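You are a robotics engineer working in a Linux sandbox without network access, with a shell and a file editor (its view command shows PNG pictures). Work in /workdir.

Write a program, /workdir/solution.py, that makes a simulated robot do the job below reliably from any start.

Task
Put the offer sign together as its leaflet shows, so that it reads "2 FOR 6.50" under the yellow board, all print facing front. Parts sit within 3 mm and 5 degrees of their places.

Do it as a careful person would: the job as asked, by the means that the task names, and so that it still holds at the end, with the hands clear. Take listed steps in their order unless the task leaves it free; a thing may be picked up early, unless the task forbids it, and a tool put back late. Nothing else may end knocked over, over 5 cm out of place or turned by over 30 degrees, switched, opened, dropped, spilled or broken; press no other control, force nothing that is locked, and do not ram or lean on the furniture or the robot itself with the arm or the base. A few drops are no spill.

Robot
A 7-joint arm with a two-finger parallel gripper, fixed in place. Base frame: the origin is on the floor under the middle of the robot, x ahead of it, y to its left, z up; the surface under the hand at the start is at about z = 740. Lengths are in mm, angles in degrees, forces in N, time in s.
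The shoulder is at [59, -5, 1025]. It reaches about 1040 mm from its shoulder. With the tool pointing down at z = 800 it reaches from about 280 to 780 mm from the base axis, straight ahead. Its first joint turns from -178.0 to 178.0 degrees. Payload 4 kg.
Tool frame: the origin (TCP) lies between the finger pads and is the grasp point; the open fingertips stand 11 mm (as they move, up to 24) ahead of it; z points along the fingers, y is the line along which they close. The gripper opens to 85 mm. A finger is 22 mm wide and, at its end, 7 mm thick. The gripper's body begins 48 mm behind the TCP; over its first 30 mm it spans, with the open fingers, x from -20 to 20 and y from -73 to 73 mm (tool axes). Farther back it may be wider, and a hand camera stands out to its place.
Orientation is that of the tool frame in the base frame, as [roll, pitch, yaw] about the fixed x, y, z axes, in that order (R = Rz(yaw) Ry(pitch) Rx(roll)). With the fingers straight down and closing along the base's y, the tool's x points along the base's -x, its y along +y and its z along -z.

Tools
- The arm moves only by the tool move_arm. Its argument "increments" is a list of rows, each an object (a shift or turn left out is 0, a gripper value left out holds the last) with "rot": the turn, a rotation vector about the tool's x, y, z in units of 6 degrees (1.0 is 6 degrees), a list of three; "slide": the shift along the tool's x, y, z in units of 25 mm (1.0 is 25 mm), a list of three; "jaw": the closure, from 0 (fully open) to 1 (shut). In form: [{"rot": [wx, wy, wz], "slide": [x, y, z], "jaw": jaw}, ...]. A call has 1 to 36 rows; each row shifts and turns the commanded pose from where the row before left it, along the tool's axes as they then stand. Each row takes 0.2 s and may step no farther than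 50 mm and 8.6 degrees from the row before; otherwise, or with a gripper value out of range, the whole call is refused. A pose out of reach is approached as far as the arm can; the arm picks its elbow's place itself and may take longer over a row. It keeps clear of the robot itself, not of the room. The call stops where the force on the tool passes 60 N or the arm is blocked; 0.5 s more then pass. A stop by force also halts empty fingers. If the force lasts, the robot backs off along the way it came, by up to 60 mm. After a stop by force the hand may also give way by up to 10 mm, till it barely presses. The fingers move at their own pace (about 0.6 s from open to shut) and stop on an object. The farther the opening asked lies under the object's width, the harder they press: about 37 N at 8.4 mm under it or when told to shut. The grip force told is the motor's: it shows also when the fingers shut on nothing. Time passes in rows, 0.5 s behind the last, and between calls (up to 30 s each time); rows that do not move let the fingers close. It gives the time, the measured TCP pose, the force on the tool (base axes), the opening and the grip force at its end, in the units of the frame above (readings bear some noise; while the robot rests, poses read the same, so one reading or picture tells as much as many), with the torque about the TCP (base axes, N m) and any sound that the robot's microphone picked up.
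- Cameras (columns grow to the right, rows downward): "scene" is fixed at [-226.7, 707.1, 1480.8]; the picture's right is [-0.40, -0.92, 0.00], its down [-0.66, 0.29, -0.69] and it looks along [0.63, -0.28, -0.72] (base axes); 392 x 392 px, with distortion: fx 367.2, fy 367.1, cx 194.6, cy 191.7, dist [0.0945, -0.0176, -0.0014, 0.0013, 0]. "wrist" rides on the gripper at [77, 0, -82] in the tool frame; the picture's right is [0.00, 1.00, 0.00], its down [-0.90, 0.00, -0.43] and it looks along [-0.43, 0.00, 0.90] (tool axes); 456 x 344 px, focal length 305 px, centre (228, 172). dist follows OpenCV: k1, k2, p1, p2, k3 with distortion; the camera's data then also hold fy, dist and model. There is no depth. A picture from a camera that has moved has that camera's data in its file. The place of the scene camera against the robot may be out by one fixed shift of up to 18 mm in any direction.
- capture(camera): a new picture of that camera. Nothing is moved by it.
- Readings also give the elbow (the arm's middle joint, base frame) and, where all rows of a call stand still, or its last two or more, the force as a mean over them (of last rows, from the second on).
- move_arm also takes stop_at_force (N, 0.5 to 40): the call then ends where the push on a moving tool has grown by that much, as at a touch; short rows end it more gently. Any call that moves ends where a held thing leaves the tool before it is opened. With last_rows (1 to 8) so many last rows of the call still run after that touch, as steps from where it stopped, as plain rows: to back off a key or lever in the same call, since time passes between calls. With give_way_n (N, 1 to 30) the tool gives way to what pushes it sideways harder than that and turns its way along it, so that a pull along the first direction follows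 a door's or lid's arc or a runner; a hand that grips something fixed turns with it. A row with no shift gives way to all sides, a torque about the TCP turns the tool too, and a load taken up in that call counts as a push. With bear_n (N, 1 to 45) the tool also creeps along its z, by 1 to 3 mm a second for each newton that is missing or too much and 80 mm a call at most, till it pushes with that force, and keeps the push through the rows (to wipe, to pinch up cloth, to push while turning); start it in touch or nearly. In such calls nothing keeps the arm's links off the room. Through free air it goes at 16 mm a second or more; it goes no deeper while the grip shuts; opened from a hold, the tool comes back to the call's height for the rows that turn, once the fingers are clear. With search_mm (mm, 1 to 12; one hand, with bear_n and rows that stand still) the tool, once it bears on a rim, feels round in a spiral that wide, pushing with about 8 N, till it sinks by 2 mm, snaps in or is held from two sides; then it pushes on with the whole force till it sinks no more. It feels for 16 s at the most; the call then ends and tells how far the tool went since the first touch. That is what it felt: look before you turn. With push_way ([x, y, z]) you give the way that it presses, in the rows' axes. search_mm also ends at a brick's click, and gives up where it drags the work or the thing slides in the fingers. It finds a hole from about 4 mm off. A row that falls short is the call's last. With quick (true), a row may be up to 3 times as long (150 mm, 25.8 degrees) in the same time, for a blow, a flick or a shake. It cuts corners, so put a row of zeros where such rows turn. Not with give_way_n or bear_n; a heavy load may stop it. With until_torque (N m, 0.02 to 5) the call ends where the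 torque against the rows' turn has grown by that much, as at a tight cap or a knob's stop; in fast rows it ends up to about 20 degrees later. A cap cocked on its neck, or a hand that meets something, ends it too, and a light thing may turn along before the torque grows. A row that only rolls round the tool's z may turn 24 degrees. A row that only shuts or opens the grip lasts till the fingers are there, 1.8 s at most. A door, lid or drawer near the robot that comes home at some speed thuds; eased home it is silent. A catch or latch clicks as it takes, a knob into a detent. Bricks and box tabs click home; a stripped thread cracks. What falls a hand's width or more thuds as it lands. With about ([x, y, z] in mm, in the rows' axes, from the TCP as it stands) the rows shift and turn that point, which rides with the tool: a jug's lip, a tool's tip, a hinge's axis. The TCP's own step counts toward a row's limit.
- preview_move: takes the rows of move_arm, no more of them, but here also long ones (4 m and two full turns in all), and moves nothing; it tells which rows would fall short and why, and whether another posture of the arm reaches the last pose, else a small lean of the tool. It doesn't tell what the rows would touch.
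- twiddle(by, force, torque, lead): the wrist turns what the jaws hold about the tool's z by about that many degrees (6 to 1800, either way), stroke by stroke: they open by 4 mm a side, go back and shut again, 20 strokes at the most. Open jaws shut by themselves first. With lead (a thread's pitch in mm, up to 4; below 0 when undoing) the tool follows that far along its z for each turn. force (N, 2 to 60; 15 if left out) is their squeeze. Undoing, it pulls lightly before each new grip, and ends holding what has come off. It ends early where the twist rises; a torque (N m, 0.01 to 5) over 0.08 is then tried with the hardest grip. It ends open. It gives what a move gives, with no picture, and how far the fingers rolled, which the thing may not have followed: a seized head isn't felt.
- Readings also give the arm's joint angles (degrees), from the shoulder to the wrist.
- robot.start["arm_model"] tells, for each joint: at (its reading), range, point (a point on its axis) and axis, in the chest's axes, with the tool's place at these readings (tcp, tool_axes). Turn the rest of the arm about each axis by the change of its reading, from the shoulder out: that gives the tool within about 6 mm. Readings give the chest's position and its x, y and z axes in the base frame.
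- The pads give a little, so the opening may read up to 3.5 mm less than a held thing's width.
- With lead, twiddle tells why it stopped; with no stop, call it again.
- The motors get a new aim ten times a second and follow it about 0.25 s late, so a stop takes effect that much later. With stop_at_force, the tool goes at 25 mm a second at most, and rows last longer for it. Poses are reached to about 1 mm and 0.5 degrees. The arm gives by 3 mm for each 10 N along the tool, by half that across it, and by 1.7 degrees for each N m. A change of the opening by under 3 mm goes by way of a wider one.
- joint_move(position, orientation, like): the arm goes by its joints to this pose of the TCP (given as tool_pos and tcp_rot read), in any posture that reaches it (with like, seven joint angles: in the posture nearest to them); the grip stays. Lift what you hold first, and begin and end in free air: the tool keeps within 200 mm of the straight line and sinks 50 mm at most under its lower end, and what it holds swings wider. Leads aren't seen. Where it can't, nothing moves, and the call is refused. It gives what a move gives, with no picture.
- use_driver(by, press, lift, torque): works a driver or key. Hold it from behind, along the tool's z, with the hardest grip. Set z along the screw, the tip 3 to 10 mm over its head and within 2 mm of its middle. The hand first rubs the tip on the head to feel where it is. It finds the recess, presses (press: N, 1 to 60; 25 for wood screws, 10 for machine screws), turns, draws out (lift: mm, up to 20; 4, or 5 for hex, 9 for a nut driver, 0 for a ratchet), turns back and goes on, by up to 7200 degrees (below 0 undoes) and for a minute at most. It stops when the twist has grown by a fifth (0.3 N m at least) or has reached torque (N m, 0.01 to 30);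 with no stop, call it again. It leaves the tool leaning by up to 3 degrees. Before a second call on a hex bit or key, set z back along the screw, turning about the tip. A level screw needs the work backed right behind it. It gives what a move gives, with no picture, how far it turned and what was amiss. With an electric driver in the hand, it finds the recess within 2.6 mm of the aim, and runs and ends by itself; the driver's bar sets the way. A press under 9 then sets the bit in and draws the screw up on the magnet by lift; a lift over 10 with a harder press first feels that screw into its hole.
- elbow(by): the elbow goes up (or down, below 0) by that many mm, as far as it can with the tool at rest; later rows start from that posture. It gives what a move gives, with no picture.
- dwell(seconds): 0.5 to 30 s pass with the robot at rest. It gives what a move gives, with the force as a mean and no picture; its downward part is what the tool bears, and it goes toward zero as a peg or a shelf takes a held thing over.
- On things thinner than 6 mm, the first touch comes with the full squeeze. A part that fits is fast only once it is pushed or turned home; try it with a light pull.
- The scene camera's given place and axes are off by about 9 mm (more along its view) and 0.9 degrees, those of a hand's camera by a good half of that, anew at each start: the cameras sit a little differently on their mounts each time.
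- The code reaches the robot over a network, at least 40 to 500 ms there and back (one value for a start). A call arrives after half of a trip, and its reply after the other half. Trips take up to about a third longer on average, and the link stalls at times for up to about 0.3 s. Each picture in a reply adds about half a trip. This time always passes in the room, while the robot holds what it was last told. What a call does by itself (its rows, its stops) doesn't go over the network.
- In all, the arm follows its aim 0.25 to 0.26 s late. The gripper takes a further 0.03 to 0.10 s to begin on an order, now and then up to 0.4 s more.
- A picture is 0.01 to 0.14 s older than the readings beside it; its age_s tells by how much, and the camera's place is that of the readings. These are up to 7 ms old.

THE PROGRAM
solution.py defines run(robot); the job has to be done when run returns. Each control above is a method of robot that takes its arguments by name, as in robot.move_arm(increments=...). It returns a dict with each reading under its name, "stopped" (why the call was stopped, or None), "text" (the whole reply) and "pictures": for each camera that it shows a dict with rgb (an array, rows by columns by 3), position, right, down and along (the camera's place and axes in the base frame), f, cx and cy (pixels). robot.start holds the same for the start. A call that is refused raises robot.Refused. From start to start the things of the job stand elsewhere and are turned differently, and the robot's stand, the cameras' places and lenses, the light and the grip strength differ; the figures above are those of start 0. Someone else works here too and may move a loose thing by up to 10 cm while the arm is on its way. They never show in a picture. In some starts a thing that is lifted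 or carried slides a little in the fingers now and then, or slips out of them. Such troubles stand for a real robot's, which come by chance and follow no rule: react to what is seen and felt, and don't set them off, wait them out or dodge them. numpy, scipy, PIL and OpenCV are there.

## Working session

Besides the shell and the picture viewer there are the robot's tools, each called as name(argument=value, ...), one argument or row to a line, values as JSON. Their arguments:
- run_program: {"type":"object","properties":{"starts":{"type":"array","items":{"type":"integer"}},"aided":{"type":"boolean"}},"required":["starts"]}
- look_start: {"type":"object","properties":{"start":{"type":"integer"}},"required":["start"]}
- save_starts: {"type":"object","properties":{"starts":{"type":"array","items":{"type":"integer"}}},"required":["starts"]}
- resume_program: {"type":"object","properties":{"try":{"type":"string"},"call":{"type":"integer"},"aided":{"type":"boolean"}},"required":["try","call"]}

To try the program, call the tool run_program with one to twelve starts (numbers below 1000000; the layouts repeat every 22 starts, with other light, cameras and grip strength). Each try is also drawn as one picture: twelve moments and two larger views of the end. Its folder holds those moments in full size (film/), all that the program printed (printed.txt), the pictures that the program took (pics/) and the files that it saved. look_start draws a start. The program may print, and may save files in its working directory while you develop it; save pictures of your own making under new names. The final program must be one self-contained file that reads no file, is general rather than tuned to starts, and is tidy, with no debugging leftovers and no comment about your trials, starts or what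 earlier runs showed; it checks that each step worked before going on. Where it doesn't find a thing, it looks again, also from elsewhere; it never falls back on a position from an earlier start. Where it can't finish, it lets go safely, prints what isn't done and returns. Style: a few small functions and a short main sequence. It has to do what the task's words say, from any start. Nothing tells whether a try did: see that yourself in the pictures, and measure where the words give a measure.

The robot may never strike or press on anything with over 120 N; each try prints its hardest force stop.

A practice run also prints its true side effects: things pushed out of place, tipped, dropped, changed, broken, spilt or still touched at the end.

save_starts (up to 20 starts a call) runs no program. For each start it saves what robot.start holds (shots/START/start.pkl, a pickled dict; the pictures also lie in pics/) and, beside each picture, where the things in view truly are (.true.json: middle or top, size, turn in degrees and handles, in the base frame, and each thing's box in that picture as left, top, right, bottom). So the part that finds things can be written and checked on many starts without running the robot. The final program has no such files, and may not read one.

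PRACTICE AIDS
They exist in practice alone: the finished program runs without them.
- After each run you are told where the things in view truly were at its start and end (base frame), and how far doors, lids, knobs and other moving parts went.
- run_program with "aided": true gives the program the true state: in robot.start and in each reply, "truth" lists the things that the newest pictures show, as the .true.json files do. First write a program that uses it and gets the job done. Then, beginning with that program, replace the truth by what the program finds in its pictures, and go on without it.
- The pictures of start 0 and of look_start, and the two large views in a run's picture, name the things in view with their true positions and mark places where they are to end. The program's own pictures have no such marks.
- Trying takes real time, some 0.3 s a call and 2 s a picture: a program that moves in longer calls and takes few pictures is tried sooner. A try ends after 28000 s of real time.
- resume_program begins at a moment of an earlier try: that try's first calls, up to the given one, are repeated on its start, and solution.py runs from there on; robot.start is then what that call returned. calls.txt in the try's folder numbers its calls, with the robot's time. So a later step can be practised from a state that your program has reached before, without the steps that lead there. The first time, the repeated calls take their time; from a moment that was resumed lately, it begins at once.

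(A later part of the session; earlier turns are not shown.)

View /workdir/pics/a.png

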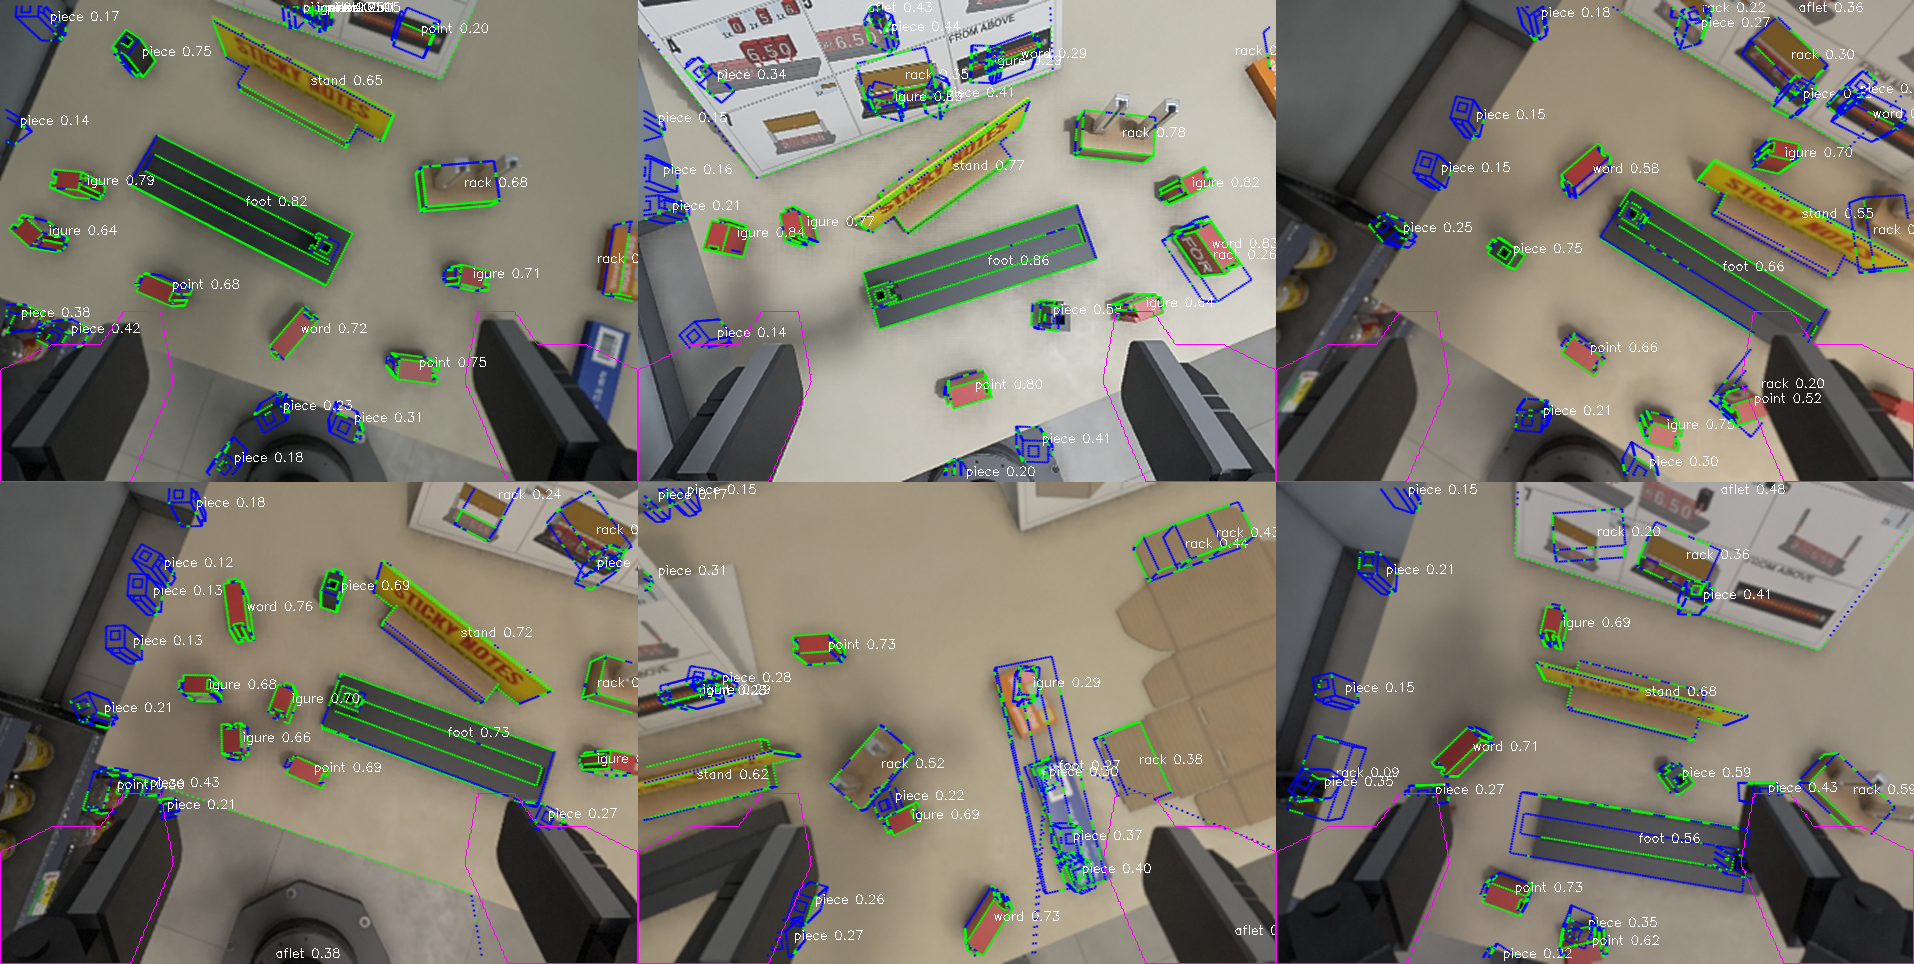

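```bash
cd /workdir; ls; ls src dev runs; cat src/1_geometry.py
```

```text
dev
pics
runs
shots
solution.py
src
start0
dev:
base.py
geo.py
geo2.py
kin.py
lib.py
masks.py
sheet.py
t1.py
vis0.py
vs.py

runs:
002_start1
004_start20
005_start0
006_start9
007_start9
008_start9
009_start15
010_start14
010_start16
010_start22
010_start25
010_start42
010_start57
010_start59
010_start8

src:
1_geometry.py
2_vision.py
"""Put the offer sign together: "2 FOR 6.50", end piece, two posts, yellow board.

Things are found by fitting their known shapes to the hand camera's pictures. Each part is
measured again in the hand, lowered into its joint under a force stop, and checked in place.
Poses are 4 x 4 matrices in the base frame; lengths are in mm, angles in degrees.
"""
from collections import namedtuple
from dataclasses import dataclass, field, replace
from functools import cached_property, lru_cache
from itertools import combinations, product

import cv2
import numpy as np
from numpy.linalg import inv, norm
from scipy.ndimage import maximum_filter
from scipy.spatial.transform import Rotation

TABLE = 740.0
OPEN = 85.0


class Trouble(Exception):
    """A step went wrong: look at the table again and retry."""


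# ---------------------------------------------------------------- geometry

def pose(shift=(0, 0, 0), turn=(0, 0, 0)):
    T = np.eye(4)
    T[:3, :3] = Rotation.from_rotvec(turn, degrees=True).as_matrix()
    T[:3, 3] = shift
    return T


def spin(yaw):
    return pose(turn=(0, 0, yaw))


def up(height):
    return pose((0, 0, height))


def apply(T, points):
    return np.asarray(points, float) @ T[:3, :3].T + T[:3, 3]


def turn_of(T):
    return Rotation.from_matrix(T[:3, :3]).as_rotvec(degrees=True)


def bearing(v):
    return np.degrees(np.arctan2(v[1], v[0]))


def wrap(angle):
    return (angle + 180) % 360 - 180


def unit(v):
    return v / norm(v)


def ramp(x, zero, one):
    return np.clip((x - zero) / (one - zero), 0, 1)


def nudges(frame, span, count):
    """A grid of motions: shifts along and turns about the frame's axes, up to span each way."""
    grid = np.array(list(product(*[np.linspace(-s, s, count) if s else [0] for s in span])))
    moves = np.tile(np.eye(4), (len(grid), 1, 1))
    moves[:, :3, :3] = Rotation.from_rotvec(grid[:, 3:], degrees=True).as_matrix()
    moves[:, :3, 3] = grid[:, :3]
    return frame @ moves @ inv(frame)


# A solid is convex and has eight corners: four below, four above.
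FACES = np.array([(0, 1, 2, 3), (4, 5, 6, 7), (0, 1, 5, 4), (1, 2, 6, 5), (2, 3, 7, 6), (3, 0, 4, 7)])


def rect(x0, x1, y0, y1):
    return [(x0, y0), (x1, y0), (x1, y1), (x0, y1)]


def prism(outline, z0, z1, top=None):
    return np.array([(x, y, z0) for x, y in outline] + [(x, y, z1) for x, y in top or outline], float)


def box(x0, x1, y0, y1, z0, z1):
    return prism(rect(x0, x1, y0, y1), z0, z1)


def both(solid):
    return [solid, solid * (1, -1, 1)]


def planes(solids):
    corners = solids[:, FACES]
    middle = corners.mean(2)
    normal = np.cross(corners[:, :, 2] - corners[:, :, 0], corners[:, :, 3] - corners[:, :, 1])
    outward = np.sign(((middle - solids.mean(1)[:, None]) * normal).sum(-1))
    normal *= (outward / norm(normal, axis=-1))[..., None]
    return normal, (normal * middle).sum(-1)


def heights(points, solids):
    """How far each point lies outside each face of each solid: faces x solids x points."""
    normal, offset = planes(solids)
    return normal.transpose(1, 0, 2) @ points.T - offset.T[..., None]


def distance(points, solids):
    return heights(points, solids).max(0).min(0)


def hidden(points, eye, solids):
    """Whether a solid lies between the eye and each point."""
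    h = heights(np.vstack([points, eye]), solids) + 0.05
    a, b = h[..., :-1], h[..., -1:]
    crossing = a / np.where(abs(a - b) < 1e-9, 1e-9, a - b)
    enter = np.where(a > 0, np.where(b > 0, 2, crossing), 0).max(0)
    leave = np.where((b > 0) & (a <= 0), crossing, 1).min(0)
    return (enter < leave).any(0)


class Shape:
    """A union of solids, with points spaced along its outer edges."""

    def __init__(self, solids, step=2.5):
        self.solids, self.step = np.array(solids), step
        low, high = self.solids.min((0, 1)), self.solids.max((0, 1))
        self.centre, self.size = (low + high) / 2, high - low
        rows = []
        for corners, normal in zip(self.solids, planes(self.solids)[0]):
            for i, j in combinations(range(6), 2):
                shared = sorted(set(FACES[i]) & set(FACES[j]))
                if shared:
                    a, b = corners[shared]
                    count = max(1, round(norm(b - a) / step))
                    rows += [(a + (b - a) * (k + 0.5) / count, unit(b - a), normal[i], normal[j])
                             for k in range(count)]
        point, along, n1, n2 = np.array(rows).transpose(1, 0, 2)
        outer = np.minimum(distance(point + 0.1 * n1 - 0.05 * n2, self.solids),
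                           distance(point + 0.1 * n2 - 0.05 * n1, self.solids)) > 0
        self.points, self.along = point[outer], along[outer]

    @cached_property
    def cloud(self):
        """Points scattered in and closely around the shape."""
        random = np.random.default_rng(0)
        points = random.choice(self.points, 400)
        points[:100] = (points[:100] + points[100:200]) / 2
        return points + random.normal(0, 2 + self.size.max() / 30, points.shape)


# ---------------------------------------------------------------- the kit
# In a part's own axes x runs along the sign to the right, -y is its front and z is up.

def tongue(x):
    return [prism([(x - 5.2, -5.5), (x, -3.4), (x, 3.4), (x - 5.2, 5.5)], 2, 48)]


def lips(x, z0, z1):
    return both(prism([(x - 5.5, 6.5), (x, 3.9), (x, 11), (x - 5.5, 11)], z0, z1))


def socket(x0, x1, middle, z0, z1):
    return [box(x0, middle - 5.35, -11, 11, z0, z1), box(middle + 5.35, x1, -11, 11, z0, z1),
            *both(box(middle - 5.35, middle + 5.35, 5.35, 11, z0, z1))]


def block(length):
    half = length / 2
    return Shape([box(-half, half - 5.5, -11, 11, 0, 50), *tongue(-half), *lips(half, 0, 50)])


@lru_cache(None)
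def hand_shape(opening):
    """Fingers, links, body and camera in the tool frame."""
    half = opening / 2
    tip = np.sqrt(57 ** 2 - (half - 6) ** 2) - 33
    return Shape([*both(box(-11.5, 11.5, half, half + 8, tip - 38, tip + 0.5)),
                  *both(prism(rect(-20, 20, half + 1, half + 33), tip - 50, tip - 16,
                              rect(-14, 14, half + 4, half + 17))),
                  *both(prism(rect(-20, 20, 0, 60 + half * 0.3), -78, tip - 50,
                              rect(-20, 20, half * 0.7, half + 33))),
                  box(-45, 45, -45, 45, -220, -78), box(50, 112, -25, 25, -125, -68)], 7)


LENGTH = {"figure": 34, "figure with point": 44, "word": 58, "end piece": 28}
BLOCKS = ("figure", "figure with point", "word")
SHAPES = {
    **{kind: block(LENGTH[kind]) for kind in BLOCKS},
    "end piece": Shape(socket(-13.9, 13.8, 1.9, 0, 50) + tongue(-13.9)),
    "foot": Shape([box(-138.8, 138.8, -36, 36, 0, 12), *both(box(-138.8, 138.8, 12, 36, 12, 17)),
                   box(131, 138.8, -12, 12, 12, 17), box(-138.8, -131, -12, 12, 12, 17),
                   *socket(-130.9, -108.4, -118.9, 12, 62), *lips(-102.9, 12, 62)], 3),
    "post": Shape([prism(rect(-4, 4, -4, 4), 0, 3, rect(-4.9, 4.9, -4.9, 4.9)),
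                   box(-4.9, 4.9, -4.9, 4.9, 3, 30), box(-7, 7, -7, 7, 30, 42),
                   box(-7, 0, -7, 7, 42, 105), *both(box(0, 7, 1.85, 7, 42, 100)),
                   *both(prism(rect(0, 7, 1.85, 7), 100, 105, rect(0, 7, 3.9, 7)))], 1.8),
    "board": Shape([box(-117.5, 117.5, -1.5, 1.5, 0, 78)], 3),
    "rack": Shape([box(-45, 45, -25, 25, 0, 30)], 3),
    "board in stand": Shape([box(-80, 80, -30, 30, 0, 22), box(-117.5, 117.5, -1.5, 1.5, 6, 84)], 4),
    "leaflet": Shape([prism(rect(-210, 210, -96.5, -90), 0, 265, rect(-210, 210, 90, 96.5))], 7),
}
RESTS = [pose(), pose(turn=(90, 0, 0)), pose(turn=(0, 90, 0))]
HALF_TURNS = [pose(), spin(180), pose(turn=(180, 0, 0)), pose(turn=(0, 180, 0))]


@dataclass(eq=False)
class Thing:
    kind: str
    T: np.ndarray
    score: float = 0.0
    label: str = None
    likeness: dict = field(default_factory=dict)

    @property
    def shape(self):
        return SHAPES[self.kind]

    @property
    def solids(self):
        return apply(self.T, self.shape.solids)

    @property
    def centre(self):
        return apply(self.T, self.shape.centre)

    @property
    def upright(self):
        return self.T[2, 2] > 0.9

    def moved(self, motion):
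        return replace(self, T=motion @ self.T)

    def turned(self, turn):
        """The thing turned about its own centre, in its own axes."""
        return replace(self, T=self.T @ pose(self.shape.centre) @ turn @ pose(-self.shape.centre))


def on_table(kind, spot, turn):
    thing = Thing(kind, turn)
    return thing.moved(pose((*(spot[:2] - thing.centre[:2]), TABLE - thing.solids[..., 2].min())))
```

```bash
cd /workdir; cat src/2_vision.py
```

```text
# ---------------------------------------------------------------- seeing

CAMERA = pose((77, 0, -81.6), (0, -25.5, 0)) @ spin(90)
Edges = namedtuple("Edges", "points pixels normals lengths")


def blur(image, sigma):
    return cv2.GaussianBlur(np.float32(image), (0, 0), sigma)


def sample(image, pixels):
    pixels = np.float32(pixels)
    return cv2.remap(image, pixels[..., 0], pixels[..., 1], cv2.INTER_LINEAR, borderMode=cv2.BORDER_REPLICATE)


class View:
    """A picture of the hand camera. mount is the camera's error on its mount."""

    def __init__(self, picture, opening, mount):
        self.image, self.mount = blur(picture["rgb"], 0.6), mount
        self.focal, self.middle = picture["f"], np.array([picture["cx"], picture["cy"]]) - 0.5
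        axes = np.column_stack([picture["right"], picture["down"], picture["along"]])
        self.given = pose(picture["position"], turn_of(axes))
        self.tool = self.given @ inv(CAMERA)
        self.fingers = apply(self.tool, hand_shape(round(opening)).solids[:6])

    @property
    def eye(self):
        return (self.given @ self.mount)[:3, 3]

    def project(self, points):
        p = apply(inv(self.given @ self.mount), points)
        return self.focal * p[..., :2] / np.maximum(p[..., 2:], 1) + self.middle

    def project_moved(self, moves, points):
        return self.project(points @ moves[:, :3, :3].transpose(0, 2, 1) + moves[:, None, :3, 3])

    def point_at(self, pixel, z):
        ray = (self.given @ self.mount)[:3, :3] @ np.append((pixel - self.middle) / self.focal, 1)
        return self.eye + ray * (z - self.eye[2]) / min(ray[2], -0.01)

    def cover(self, solids):
        """Mask of the pixels that these solids cover, slightly widened."""
        mask = np.zeros(self.image.shape[:2], np.uint8)
        for corners in self.project(solids):
            cv2.fillConvexPoly(mask, cv2.convexHull(np.int32(np.round(corners))), 1)
        return np.float32(cv2.dilate(mask, np.ones((5, 5))))

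    @cached_property
    def free(self):
        free = 1 - self.cover(self.fingers)
        free[[0, -1]] = free[:, [0, -1]] = 0
        return free

    @cached_property
    def masks(self):
        """How much each pixel looks like each material, judged against the table's own colour."""
        r, g, b = np.log(self.image + 8).transpose(2, 0, 1)
        beige = (abs(r - g - 0.1) < 0.17) & (abs(b - g + 0.25) < 0.19) & (g > np.percentile(g, 35))
        red, blue, light = (c - np.median(c[beige] if beige.any() else c) for c in (r - g, b - g, g))
        masks = {
            "red": ramp(red, 0.15, 0.4) * ramp(blue, -0.25, 0),
            "black": ramp(3 * blue - light, 0.5, 0.9) * ramp(light, -0.05, -0.25) * ramp(abs(red), 0.35, 0.22),
            "wood": ramp(red - blue, 0.06, 0.2) * ramp(red, 0.45, 0.35) * ramp(blue, -0.6, -0.4),
            "yellow": ramp(blue, -0.3, -0.6),
            "white": ramp(blue - red, 0.07, 0.17) * ramp(light, -0.8, -0.5),
            "table": ramp(abs(red) + abs(blue), 0.17, 0.08) * ramp(light, -1.1, -0.7)}
        return {name: np.float32(mask) * self.free for name, mask in masks.items()}

    @cached_property
    def edge_field(self):
        """Edge strength, as a vector at twice the angle of the edge's normal."""
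        image = np.log(blur(self.image, 0.8) + 25)
        gy, gx = np.gradient(image, axis=(0, 1))
        xx, yy, xy = (gx * gx).sum(2), (gy * gy).sum(2), (gx * gy).sum(2)
        return blur(np.dstack([xx - yy, 2 * xy]) / (xx + yy + 0.05 ** 2)[..., None], 0.7)

    def edges(self, thing, others=()):
        """The thing's edge points that this picture should show."""
        shape = thing.shape
        points = apply(thing.T, shape.points)
        pixels = self.project(points)
        along = self.project(apply(thing.T, shape.points + shape.along)) - pixels
        scale = norm(along, axis=1)
        seen = ((pixels > 4) & (pixels < np.array(self.image.shape[1::-1]) - 5)).all(1)
        seen &= scale * norm(points - self.eye, axis=1) > 0.2 * self.focal
        solids = np.concatenate([thing.solids, self.fingers] + [other.solids for other in others])
        seen[seen] = ~hidden(points[seen], self.eye, solids)
        in_shadow = points[:, 2] < TABLE + 1
        lengths = scale * shape.step * np.where(in_shadow, 0.4, 1)
        return Edges(shape.points[seen], pixels[seen],
                     along[seen, ::-1] * (-1, 1) / scale[seen, None], lengths[seen])

    def nearest_steps(self, edges, reach):
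        """For each edge point: how far along its normal the picture has a step, and how clear it is."""
        if not len(edges.points):
            return np.zeros(0), np.zeros(0)
        offsets = np.arange(-reach - 1.5, reach + 1.6, 0.5)
        across = edges.pixels[:, None] + offsets[:, None] * edges.normals[:, None]
        along = edges.normals[:, None, ::-1] * (-1, 1)
        colour = sum(sample(self.image, across + k * along) for k in (-1.5, -0.5, 0.5, 1.5)) / 4
        slope = norm(colour[:, 4:] + colour[:, 3:-1] - colour[:, 1:-3] - colour[:, :-4], axis=2) / 3
        left, mid, right, offsets = slope[:, :-2], slope[:, 1:-1], slope[:, 2:], offsets[3:-3]
        merit = ((mid >= left) & (mid > right)) * mid / (mid + 15) * np.exp(-(offsets / reach) ** 2)
        best = np.arange(len(merit)), merit.argmax(1)
        left, mid, right, found = left[best], mid[best], right[best], merit[best] > 0
        fine = found * 0.25 * (right - left) / np.maximum(2 * mid - left - right, 1e-3)
        return offsets[best[1]] + fine, found * mid ** 2 / (mid ** 2 + 16)

    def support(self, thing, others=()):
        """The share of the thing's expected edges that the picture bears out."""
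        edges = self.edges(thing, others)
        offset, clearness = self.nearest_steps(edges, 2)
        return edges.lengths @ (clearness * np.exp(-offset ** 2)) / (edges.lengths.sum() + 15)


def fit(thing, views, frame, sigma, others=(), reaches=(3, 2, 2), mount_sigma=(0,) * 6):
    """Move the thing (and the camera's mount) till its edges lie on those in the pictures."""
    sigma = np.diag(np.r_[sigma, mount_sigma])
    sigma = sigma[sigma.any(1)]
    mount, x, eye = views[0].mount, np.zeros(len(sigma)), np.eye(len(sigma))

    def placed(x):
        change = x @ sigma
        for view in views:
            view.mount = mount @ pose(change[6:9], change[9:])
        return thing.moved(frame @ pose(change[:3], change[3:6]) @ inv(frame))

    def across(x):
        T = placed(x).T
        return np.concatenate([(view.project(apply(T, e.points)) * e.normals).sum(1)
                               for view, e in zip(views, edges)])

    for reach in reaches:
        edges = [view.edges(placed(x), others) for view in views]
        offset, weight = np.hstack([view.nearest_steps(e, reach) for view, e in zip(views, edges)])
        weight *= np.concatenate([e.lengths for e in edges]) / 3
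        slopes = (np.array([across(x + 0.01 * d) for d in eye]) - across(x)) / 0.01
        step = np.zeros(len(x))
        for scale in reach * np.array([0.7, 0.4, 0.25, 0.25]):
            weighted = slopes * weight / (1 + ((step @ slopes - offset) / scale) ** 2)
            step = np.linalg.solve(weighted @ slopes.T + eye, weighted @ offset - x)
        x = x + step
    result = placed(x)
    result.score = min(view.support(result, others) for view in views)
    return result


def track(view, thing, span, others=(), frame=None, sigma=None, count=11):
    """Find the thing by its edges, within span of where it is thought to be."""
    frame = pose(thing.centre) if frame is None else frame
    edges = view.edges(thing, others)
    if len(edges.points) < 10:
        return replace(thing, score=0.0)
    moves = nudges(frame, span, count)
    nx, ny = edges.normals.T
    strength = sample(view.edge_field, view.project_moved(moves, apply(thing.T, edges.points)))
    merit = (strength * np.c_[nx * nx - ny * ny, 2 * nx * ny]).sum(2) @ edges.lengths
    starts = [thing, thing.moved(moves[merit.argmax()])]
    return max((fit(start, [view], frame, sigma or span, others) for start in starts), key=lambda t: t.score)


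def match_outline(view, mask, thing, span, count):
    """Move the thing to where its outline best holds the mask (+1 its colour, -1 not, 0 unseen)."""
    cloud = apply(thing.T, thing.shape.cloud)
    inside = hidden(2 * cloud - view.eye, view.eye, thing.solids)
    moves = nudges(pose(thing.centre), span, count)
    weights = np.where(inside, 0.5 / max(inside.sum(), 1), -0.5 / max((~inside).sum(), 1))
    merit = sample(mask, view.project_moved(moves, cloud)) @ weights
    return replace(thing.moved(moves[merit.argmax()]), score=merit.max())


def colour_mask(view, kind):
    colours = {"foot": ("black", "red"), "end piece": ("black",), "rack": ("wood",), "post": ("white",),
               "leaflet": ("white",), "board in stand": ("yellow", "wood"), "board": ("yellow",)}
    mask = np.minimum(sum(view.masks[colour] for colour in colours.get(kind, ("red",))), 1)
    if kind in BLOCKS:
        outlines, _ = cv2.findContours(np.uint8(mask > 0.5), cv2.RETR_EXTERNAL, cv2.CHAIN_APPROX_NONE)
        filled = cv2.drawContours(np.zeros_like(mask), outlines, -1, 1, cv2.FILLED)
        mask = np.maximum(mask, cv2.erode(filled, np.ones((3, 3))))
    return mask


def explain(view, kinds, pixel, others=(), fallen=False):
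    """The kind and pose of a thing on the table that best explain the picture around this pixel."""
    seen = view.free * np.prod([1 - view.cover(other.solids) for other in others], axis=0)
    mask = np.float32((2 * colour_mask(view, kinds[0]) - 1) * seen)
    guesses = []
    for kind, rest in product(kinds, RESTS if fallen else RESTS[:1]):
        spot = view.point_at(pixel, on_table(kind, np.zeros(2), rest).centre[2])
        reach = SHAPES[kind].size.max() * 0.45 - 10
        yaws = range(0, 360 if kind == "leaflet" else 180, 15)
        guess = max((match_outline(view, mask, on_table(kind, spot, spin(yaw) @ rest),
                                   (reach, reach, 0, 0, 0, 0), 7 if reach < 30 else 15) for yaw in yaws),
                    key=lambda t: t.score)
        for share in (1, 0.35):
            guess = match_outline(view, mask, guess, np.array([reach / 4, reach / 4, 0, 0, 0, 10]) * share, 5)
        guesses.append(guess)
    guesses.sort(key=lambda t: -t.score)
    results = []
    for guess, turn in product(guesses[:3 if fallen else 2], HALF_TURNS if fallen else HALF_TURNS[:2]):
        size = guess.shape.size.max()
        thing = track(view, guess.turned(turn), (3 + size / 60, 3 + size / 60, 0, 0, 0, 500 / size), count=7)
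        thing.score = (thing.score + match_outline(view, mask, thing, (0,) * 6, 1).score) / 2
        results.append(thing)
    return max(results, key=lambda t: t.score)


def detect(view, kinds, others=(), fallen=False):
    """Everything in the picture that might be one of these kinds, apart from the other things."""
    mask = colour_mask(view, kinds[0]) * np.prod([1 - view.cover(other.solids) for other in others], axis=0)
    size = np.sqrt(np.prod(np.sort(SHAPES[kinds[0]].size)[1:]))
    sigma = min(size, 150) / 3.5 * view.focal / (view.eye[2] - TABLE)
    blobs = blur(mask, sigma) - 0.8 * blur(mask, 2 * sigma)
    peaks = (blobs == maximum_filter(blobs, int(2 * sigma) + 1)) & (blobs > 0.08)
    peaks &= blur(view.masks["table"], 2.5 * sigma) > (0.05 if "leaflet" in kinds else 0.25)
    pixels = sorted(np.argwhere(peaks), key=lambda p: -blobs[tuple(p)])[:10 if size < 60 else 4]
    return [explain(view, kinds, pixel[::-1], others, fallen) for pixel in pixels]
```

```bash
cd /workdir; cat dev/lib.py dev/base.py dev/kin.py dev/t1.py; cat solution.py | tail -60
```

```text
import glob,pickle,json,time,sys,os
os.environ['OPENBLAS_NUM_THREADS']='1'
for f in sorted(glob.glob('/workdir/src/[0-9]_*.py')): exec(compile(open(f).read(),f,'exec'))
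np.set_printoptions(precision=2,suppress=True,linewidth=200)
def load(f,mount=None):
    r=pickle.load(open(f,'rb')); v=View(r['pictures']['wrist'],r['gripper_width'],r.get('mount',np.eye(4)) if mount is None else mount); v.r=r; return v
def draw(v,things,sc=2,text=True,fingers=False):
    im=cv2.resize((255*(v.r['pictures']['wrist']['rgb']/255.)**.75).astype('uint8'),None,fx=sc,fy=sc,interpolation=cv2.INTER_CUBIC)
    for t in things:
        e=v.edges(t); d,w=v.nearest_steps(e,2)
        for p,ww,dd in zip(e.pixels,w,d):
            cv2.circle(im,tuple(np.round(((p+.5)*sc-.5)*16).astype(int).tolist()),8 if sc<3 else 14,(0,255,0) if ww>.4 and abs(dd)<.7 else (0,0,255),-1,cv2.LINE_AA,4)
        if text: cv2.putText(im,'%s %.2f'%(t.kind[-5:],t.score),tuple((np.clip(v.project(t.centre),8,[420,340])*sc+[8,0]).astype(int).tolist()),0,.42,(255,255,255))
    if fingers:
        cs,_=cv2.findContours(cv2.resize(np.uint8(v.cover(v.fingers)),None,fx=sc,fy=sc),cv2.RETR_LIST,cv2.CHAIN_APPROX_NONE); cv2.drawContours(im,cs,-1,(255,0,255))
    return im
def sheet(L,cols,name='/workdir/pics/a.png'):
    L=list(L)
    while len(L)%cols: L.append(L[0]*0)
    cv2.imwrite(name,np.vstack([np.hstack(L[i:i+cols]) for i in range(0,len(L),cols)])[...,::-1])
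import numpy as np, cv2, pickle
from scipy.spatial.transform import Rotation as Rot

def unit(v):
    v=np.asarray(v,float); return v/np.linalg.norm(v)
def wrap(a): return (a+180)%360-180
def Rz(a): return Rot.from_euler('z',a,degrees=True).as_matrix()
def down_pose(az, tilt=0.0):
    """tool x (the camera's side) points to azimuth az"""
    a=np.radians(az); x=np.array([np.cos(a),np.sin(a),0]); z=np.array([0,0,-1.]); y=np.cross(z,x)
    return np.column_stack([x,y,z])@Rot.from_euler('y',-tilt,degrees=True).as_matrix()
def heading(p,R):
    az=np.degrees(np.arctan2(R[1,0]+R[0,1],R[0,0]-R[1,1])); b=np.degrees(np.arctan2(p[1],p[0]-60))
    return b,wrap(az-b),Rot.from_matrix(down_pose(az).T@R).as_rotvec()
class Arm:
    def __init__(s,robot):
        s.r=robot; s.last=robot.start; s.sync(); s.n=0; s.verbose=False; s.K=Kin(robot.start)
    def sync(s):
        s.p=np.array(s.last['tool_pos'],float); s.R=Rot.from_euler('xyz',s.last['tcp_rot'],degrees=True).as_matrix()
    def rows(s,p,R,step=40,rstep=8):
        b0,h0,t0=heading(s.p,s.R); b1,h1,t1=heading(p,R); da=wrap(b1-b0)+h1-h0
        n=int(max(1,np.ceil(np.linalg.norm(p-s.p)/step),np.ceil((abs(da)+np.degrees(np.linalg.norm(t1-t0)))/rstep)))
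        Rs=[down_pose(b0+h0+da*i/n)@Rot.from_rotvec(t0+(t1-t0)*i/n).as_matrix() for i in range(n+1)]
        return [{'rot':(Rot.from_matrix(Rs[i].T@Rs[i+1]).as_rotvec(degrees=True)/6).tolist(),'slide':(Rs[i].T@(p-s.p)/n/25).tolist()} for i in range(n)]
    def go(s,p,R=None,jaw=None,step=40,rstep=8,still=0,**kw):
        p=np.array(p,float); R=s.R if R is None else R
        if s.K.ik(p,R) is None: print('unreachable',p); return s.last
        rows=s.rows(p,R,step,rstep)+[{} for _ in range(still)]
        if jaw is not None: rows[0]['jaw']=jaw
        for i in range(0,len(rows),36):
            s.last=s.r.move_arm(increments=rows[i:i+36],**kw)
            if s.last['stopped']: print('STOP',s.last['stopped']); break
        s.sync()
        if s.verbose or np.linalg.norm(s.p-p)>3: print('go',np.round(p,1),'err',np.round(s.p-p,1),np.round(Rot.from_matrix(R.T@s.R).as_rotvec(degrees=True),1),'F',s.last['ft_force'],'w',s.last['gripper_width'],s.last['grasp_force'],'j7',s.last['joint angles'][6])
        if not s.last['stopped'] and np.linalg.norm(s.p-p)<4: s.p,s.R=p,R
        return s.last
    def look(s,target,az,tilt,dist):
        R=down_pose(az,tilt); along=R@np.array([-0.431,0,0.902])
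        p=np.array(target,float)-dist*along-R@np.array([77,0,-82.])
        return s.go(p,R,still=3)
    def snap(s):
        r={**s.last,**s.r.capture(camera='wrist')}; s.n+=1
        pickle.dump(r,open('v%02d.pkl'%s.n,'wb')); return r
class Kin:
    def __init__(s,start):
        m=start['arm_model']; s.at=np.array(m['at']); s.lim=np.array(m['range'])
        A=np.array(start['chest axes']).T; o=np.array(start['chest position'])
        s.pt=np.array(m['point'])@A.T+o; s.ax=np.array(m['axis'])@A.T
        s.p=A@np.array(m['tcp'])+o; s.R=A@np.array(m['tool_axes']).T
    def fk(s,q):
        R=np.eye(3); t=np.zeros(3); P=[];Z=[]
        for Ri,pt,ax in zip(Rot.from_rotvec(s.ax*np.radians(q-s.at)[:,None]).as_matrix(),s.pt,s.ax):
            P.append(R@pt+t); Z.append(R@ax); t=t+R@(pt-Ri@pt); R=R@Ri
        return R@s.p+t,R@s.R,np.array(P),np.array(Z)
    def ik(s,p,R):
        b,h,_=heading(p,R); q0=np.array([b,40,0,70,0,70,h]); q=q0.copy()
        W=np.array([1,1,.05,1,1,1,1.]); lo,hi=s.lim[:,0]+10,s.lim[:,1]-10
        for i in range(60):
            q=np.clip(q,lo,hi); pp,RR,P,Z=s.fk(q)
            e=np.r_[(p-pp)/300,Rot.from_matrix(R@RR.T).as_rotvec()]
            if np.linalg.norm(e)<1e-3: return q
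            J=np.vstack([np.cross(Z,pp-P).T/300,Z.T]); w=W.copy()
            for k in range(2):
                d=w*((J*w).T@np.linalg.solve((J*w)@(J*w).T+1e-5*np.eye(6),e))
                w[((q<=lo)&(d<0))|((q>=hi)&(d>0))]=0
            d=np.degrees(d); q=q+d*min(1,20/np.abs(d).max())
exec(open('/workdir/dev/lib.py').read())
L=[]
for R,k in zip(sorted(glob.glob('runs/010_*')),[1,1,3,1,2,1,1,1]):
    if R.endswith('59') or R.endswith('57'): continue
    v=load(R+'/v%02d.pkl'%k); T=[]; tt=[]
    for kinds in (('leaflet',),('foot',),('board in stand',),('rack',),('end piece',),BLOCKS):
        t0=time.time(); D=detect(v,kinds,[t for t in T if t.score>.5]); tt.append(time.time()-t0)
        T+=[max(D,key=lambda t:t.score)] if D and kinds[0] in('leaflet','foot','board in stand') else D
    print(R,np.array(tt),[(t.centre,bearing(t.T[:,0]).round()) for t in T if t.kind=='leaflet'])
    L.append(draw(v,T,1.4,fingers=True))
sheet(L,3)
    def __init__(s,robot):
        s.r=robot; s.last=robot.start; s.sync(); s.n=0; s.verbose=False; s.K=Kin(robot.start)
    def sync(s):
        s.p=np.array(s.last['tool_pos'],float); s.R=Rot.from_euler('xyz',s.last['tcp_rot'],degrees=True).as_matrix()
    def rows(s,p,R,step=40,rstep=8):
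        b0,h0,t0=heading(s.p,s.R); b1,h1,t1=heading(p,R); da=wrap(b1-b0)+h1-h0
        n=int(max(1,np.ceil(np.linalg.norm(p-s.p)/step),np.ceil((abs(da)+np.degrees(np.linalg.norm(t1-t0)))/rstep)))
        Rs=[down_pose(b0+h0+da*i/n)@Rot.from_rotvec(t0+(t1-t0)*i/n).as_matrix() for i in range(n+1)]
        return [{'rot':(Rot.from_matrix(Rs[i].T@Rs[i+1]).as_rotvec(degrees=True)/6).tolist(),'slide':(Rs[i].T@(p-s.p)/n/25).tolist()} for i in range(n)]
    def go(s,p,R=None,jaw=None,step=40,rstep=8,still=0,**kw):
        p=np.array(p,float); R=s.R if R is None else R
        if s.K.ik(p,R) is None: print('unreachable',p); return s.last
        rows=s.rows(p,R,step,rstep)+[{} for _ in range(still)]
        if jaw is not None: rows[0]['jaw']=jaw
        for i in range(0,len(rows),36):
            s.last=s.r.move_arm(increments=rows[i:i+36],**kw)
            if s.last['stopped']: print('STOP',s.last['stopped']); break
        s.sync()
        if s.verbose or np.linalg.norm(s.p-p)>3: print('go',np.round(p,1),'err',np.round(s.p-p,1),np.round(Rot.from_matrix(R.T@s.R).as_rotvec(degrees=True),1),'F',s.last['ft_force'],'w',s.last['gripper_width'],s.last['grasp_force'],'j7',s.last['joint angles'][6])
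        if not s.last['stopped'] and np.linalg.norm(s.p-p)<4: s.p,s.R=p,R
        return s.last
    def look(s,target,az,tilt,dist):
        R=down_pose(az,tilt); along=R@np.array([-0.431,0,0.902])
        p=np.array(target,float)-dist*along-R@np.array([77,0,-82.])
        return s.go(p,R,still=3)
    def snap(s):
        r={**s.last,**s.r.capture(camera='wrist')}; s.n+=1
        pickle.dump(r,open('v%02d.pkl'%s.n,'wb')); return r
class Kin:
    def __init__(s,start):
        m=start['arm_model']; s.at=np.array(m['at']); s.lim=np.array(m['range'])
        A=np.array(start['chest axes']).T; o=np.array(start['chest position'])
        s.pt=np.array(m['point'])@A.T+o; s.ax=np.array(m['axis'])@A.T
        s.p=A@np.array(m['tcp'])+o; s.R=A@np.array(m['tool_axes']).T
    def fk(s,q):
        R=np.eye(3); t=np.zeros(3); P=[];Z=[]
        for Ri,pt,ax in zip(Rot.from_rotvec(s.ax*np.radians(q-s.at)[:,None]).as_matrix(),s.pt,s.ax):
            P.append(R@pt+t); Z.append(R@ax); t=t+R@(pt-Ri@pt); R=R@Ri
        return R@s.p+t,R@s.R,np.array(P),np.array(Z)
    def ik(s,p,R):
        b,h,_=heading(p,R); q0=np.array([b,40,0,70,0,70,h]); q=q0.copy()
        W=np.array([1,1,.05,1,1,1,1.]); lo,hi=s.lim[:,0]+10,s.lim[:,1]-10
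        for i in range(60):
            q=np.clip(q,lo,hi); pp,RR,P,Z=s.fk(q)
            e=np.r_[(p-pp)/300,Rot.from_matrix(R@RR.T).as_rotvec()]
            if np.linalg.norm(e)<1e-3: return q
            J=np.vstack([np.cross(Z,pp-P).T/300,Z.T]); w=W.copy()
            for k in range(2):
                d=w*((J*w).T@np.linalg.solve((J*w)@(J*w).T+1e-5*np.eye(6),e))
                w[((q<=lo)&(d<0))|((q>=hi)&(d>0))]=0
            d=np.degrees(d); q=q+d*min(1,20/np.abs(d).max())
def run(robot):
    a=Arm(robot)
    c=robot.start['pictures']['scene']; p=c['position']+c['along']*(740-c['position'][2])/c['along'][2]
    b0=np.degrees(np.arctan2(p[1],p[0]-60))
    for d in (0,-33,33):
        b=b0+d; R=down_pose(b,-33); cam=np.array([60,0,1280])+Rz(b)@[500,0,0]; p=cam-R@[77,0,-82]
        q=a.K.ik(p,R)
        a.last=robot.joint_move(position=p.tolist(),orientation=Rot.from_matrix(R).as_euler('xyz',degrees=True).tolist(),like=q.tolist()); a.sync()
        a.snap()
```

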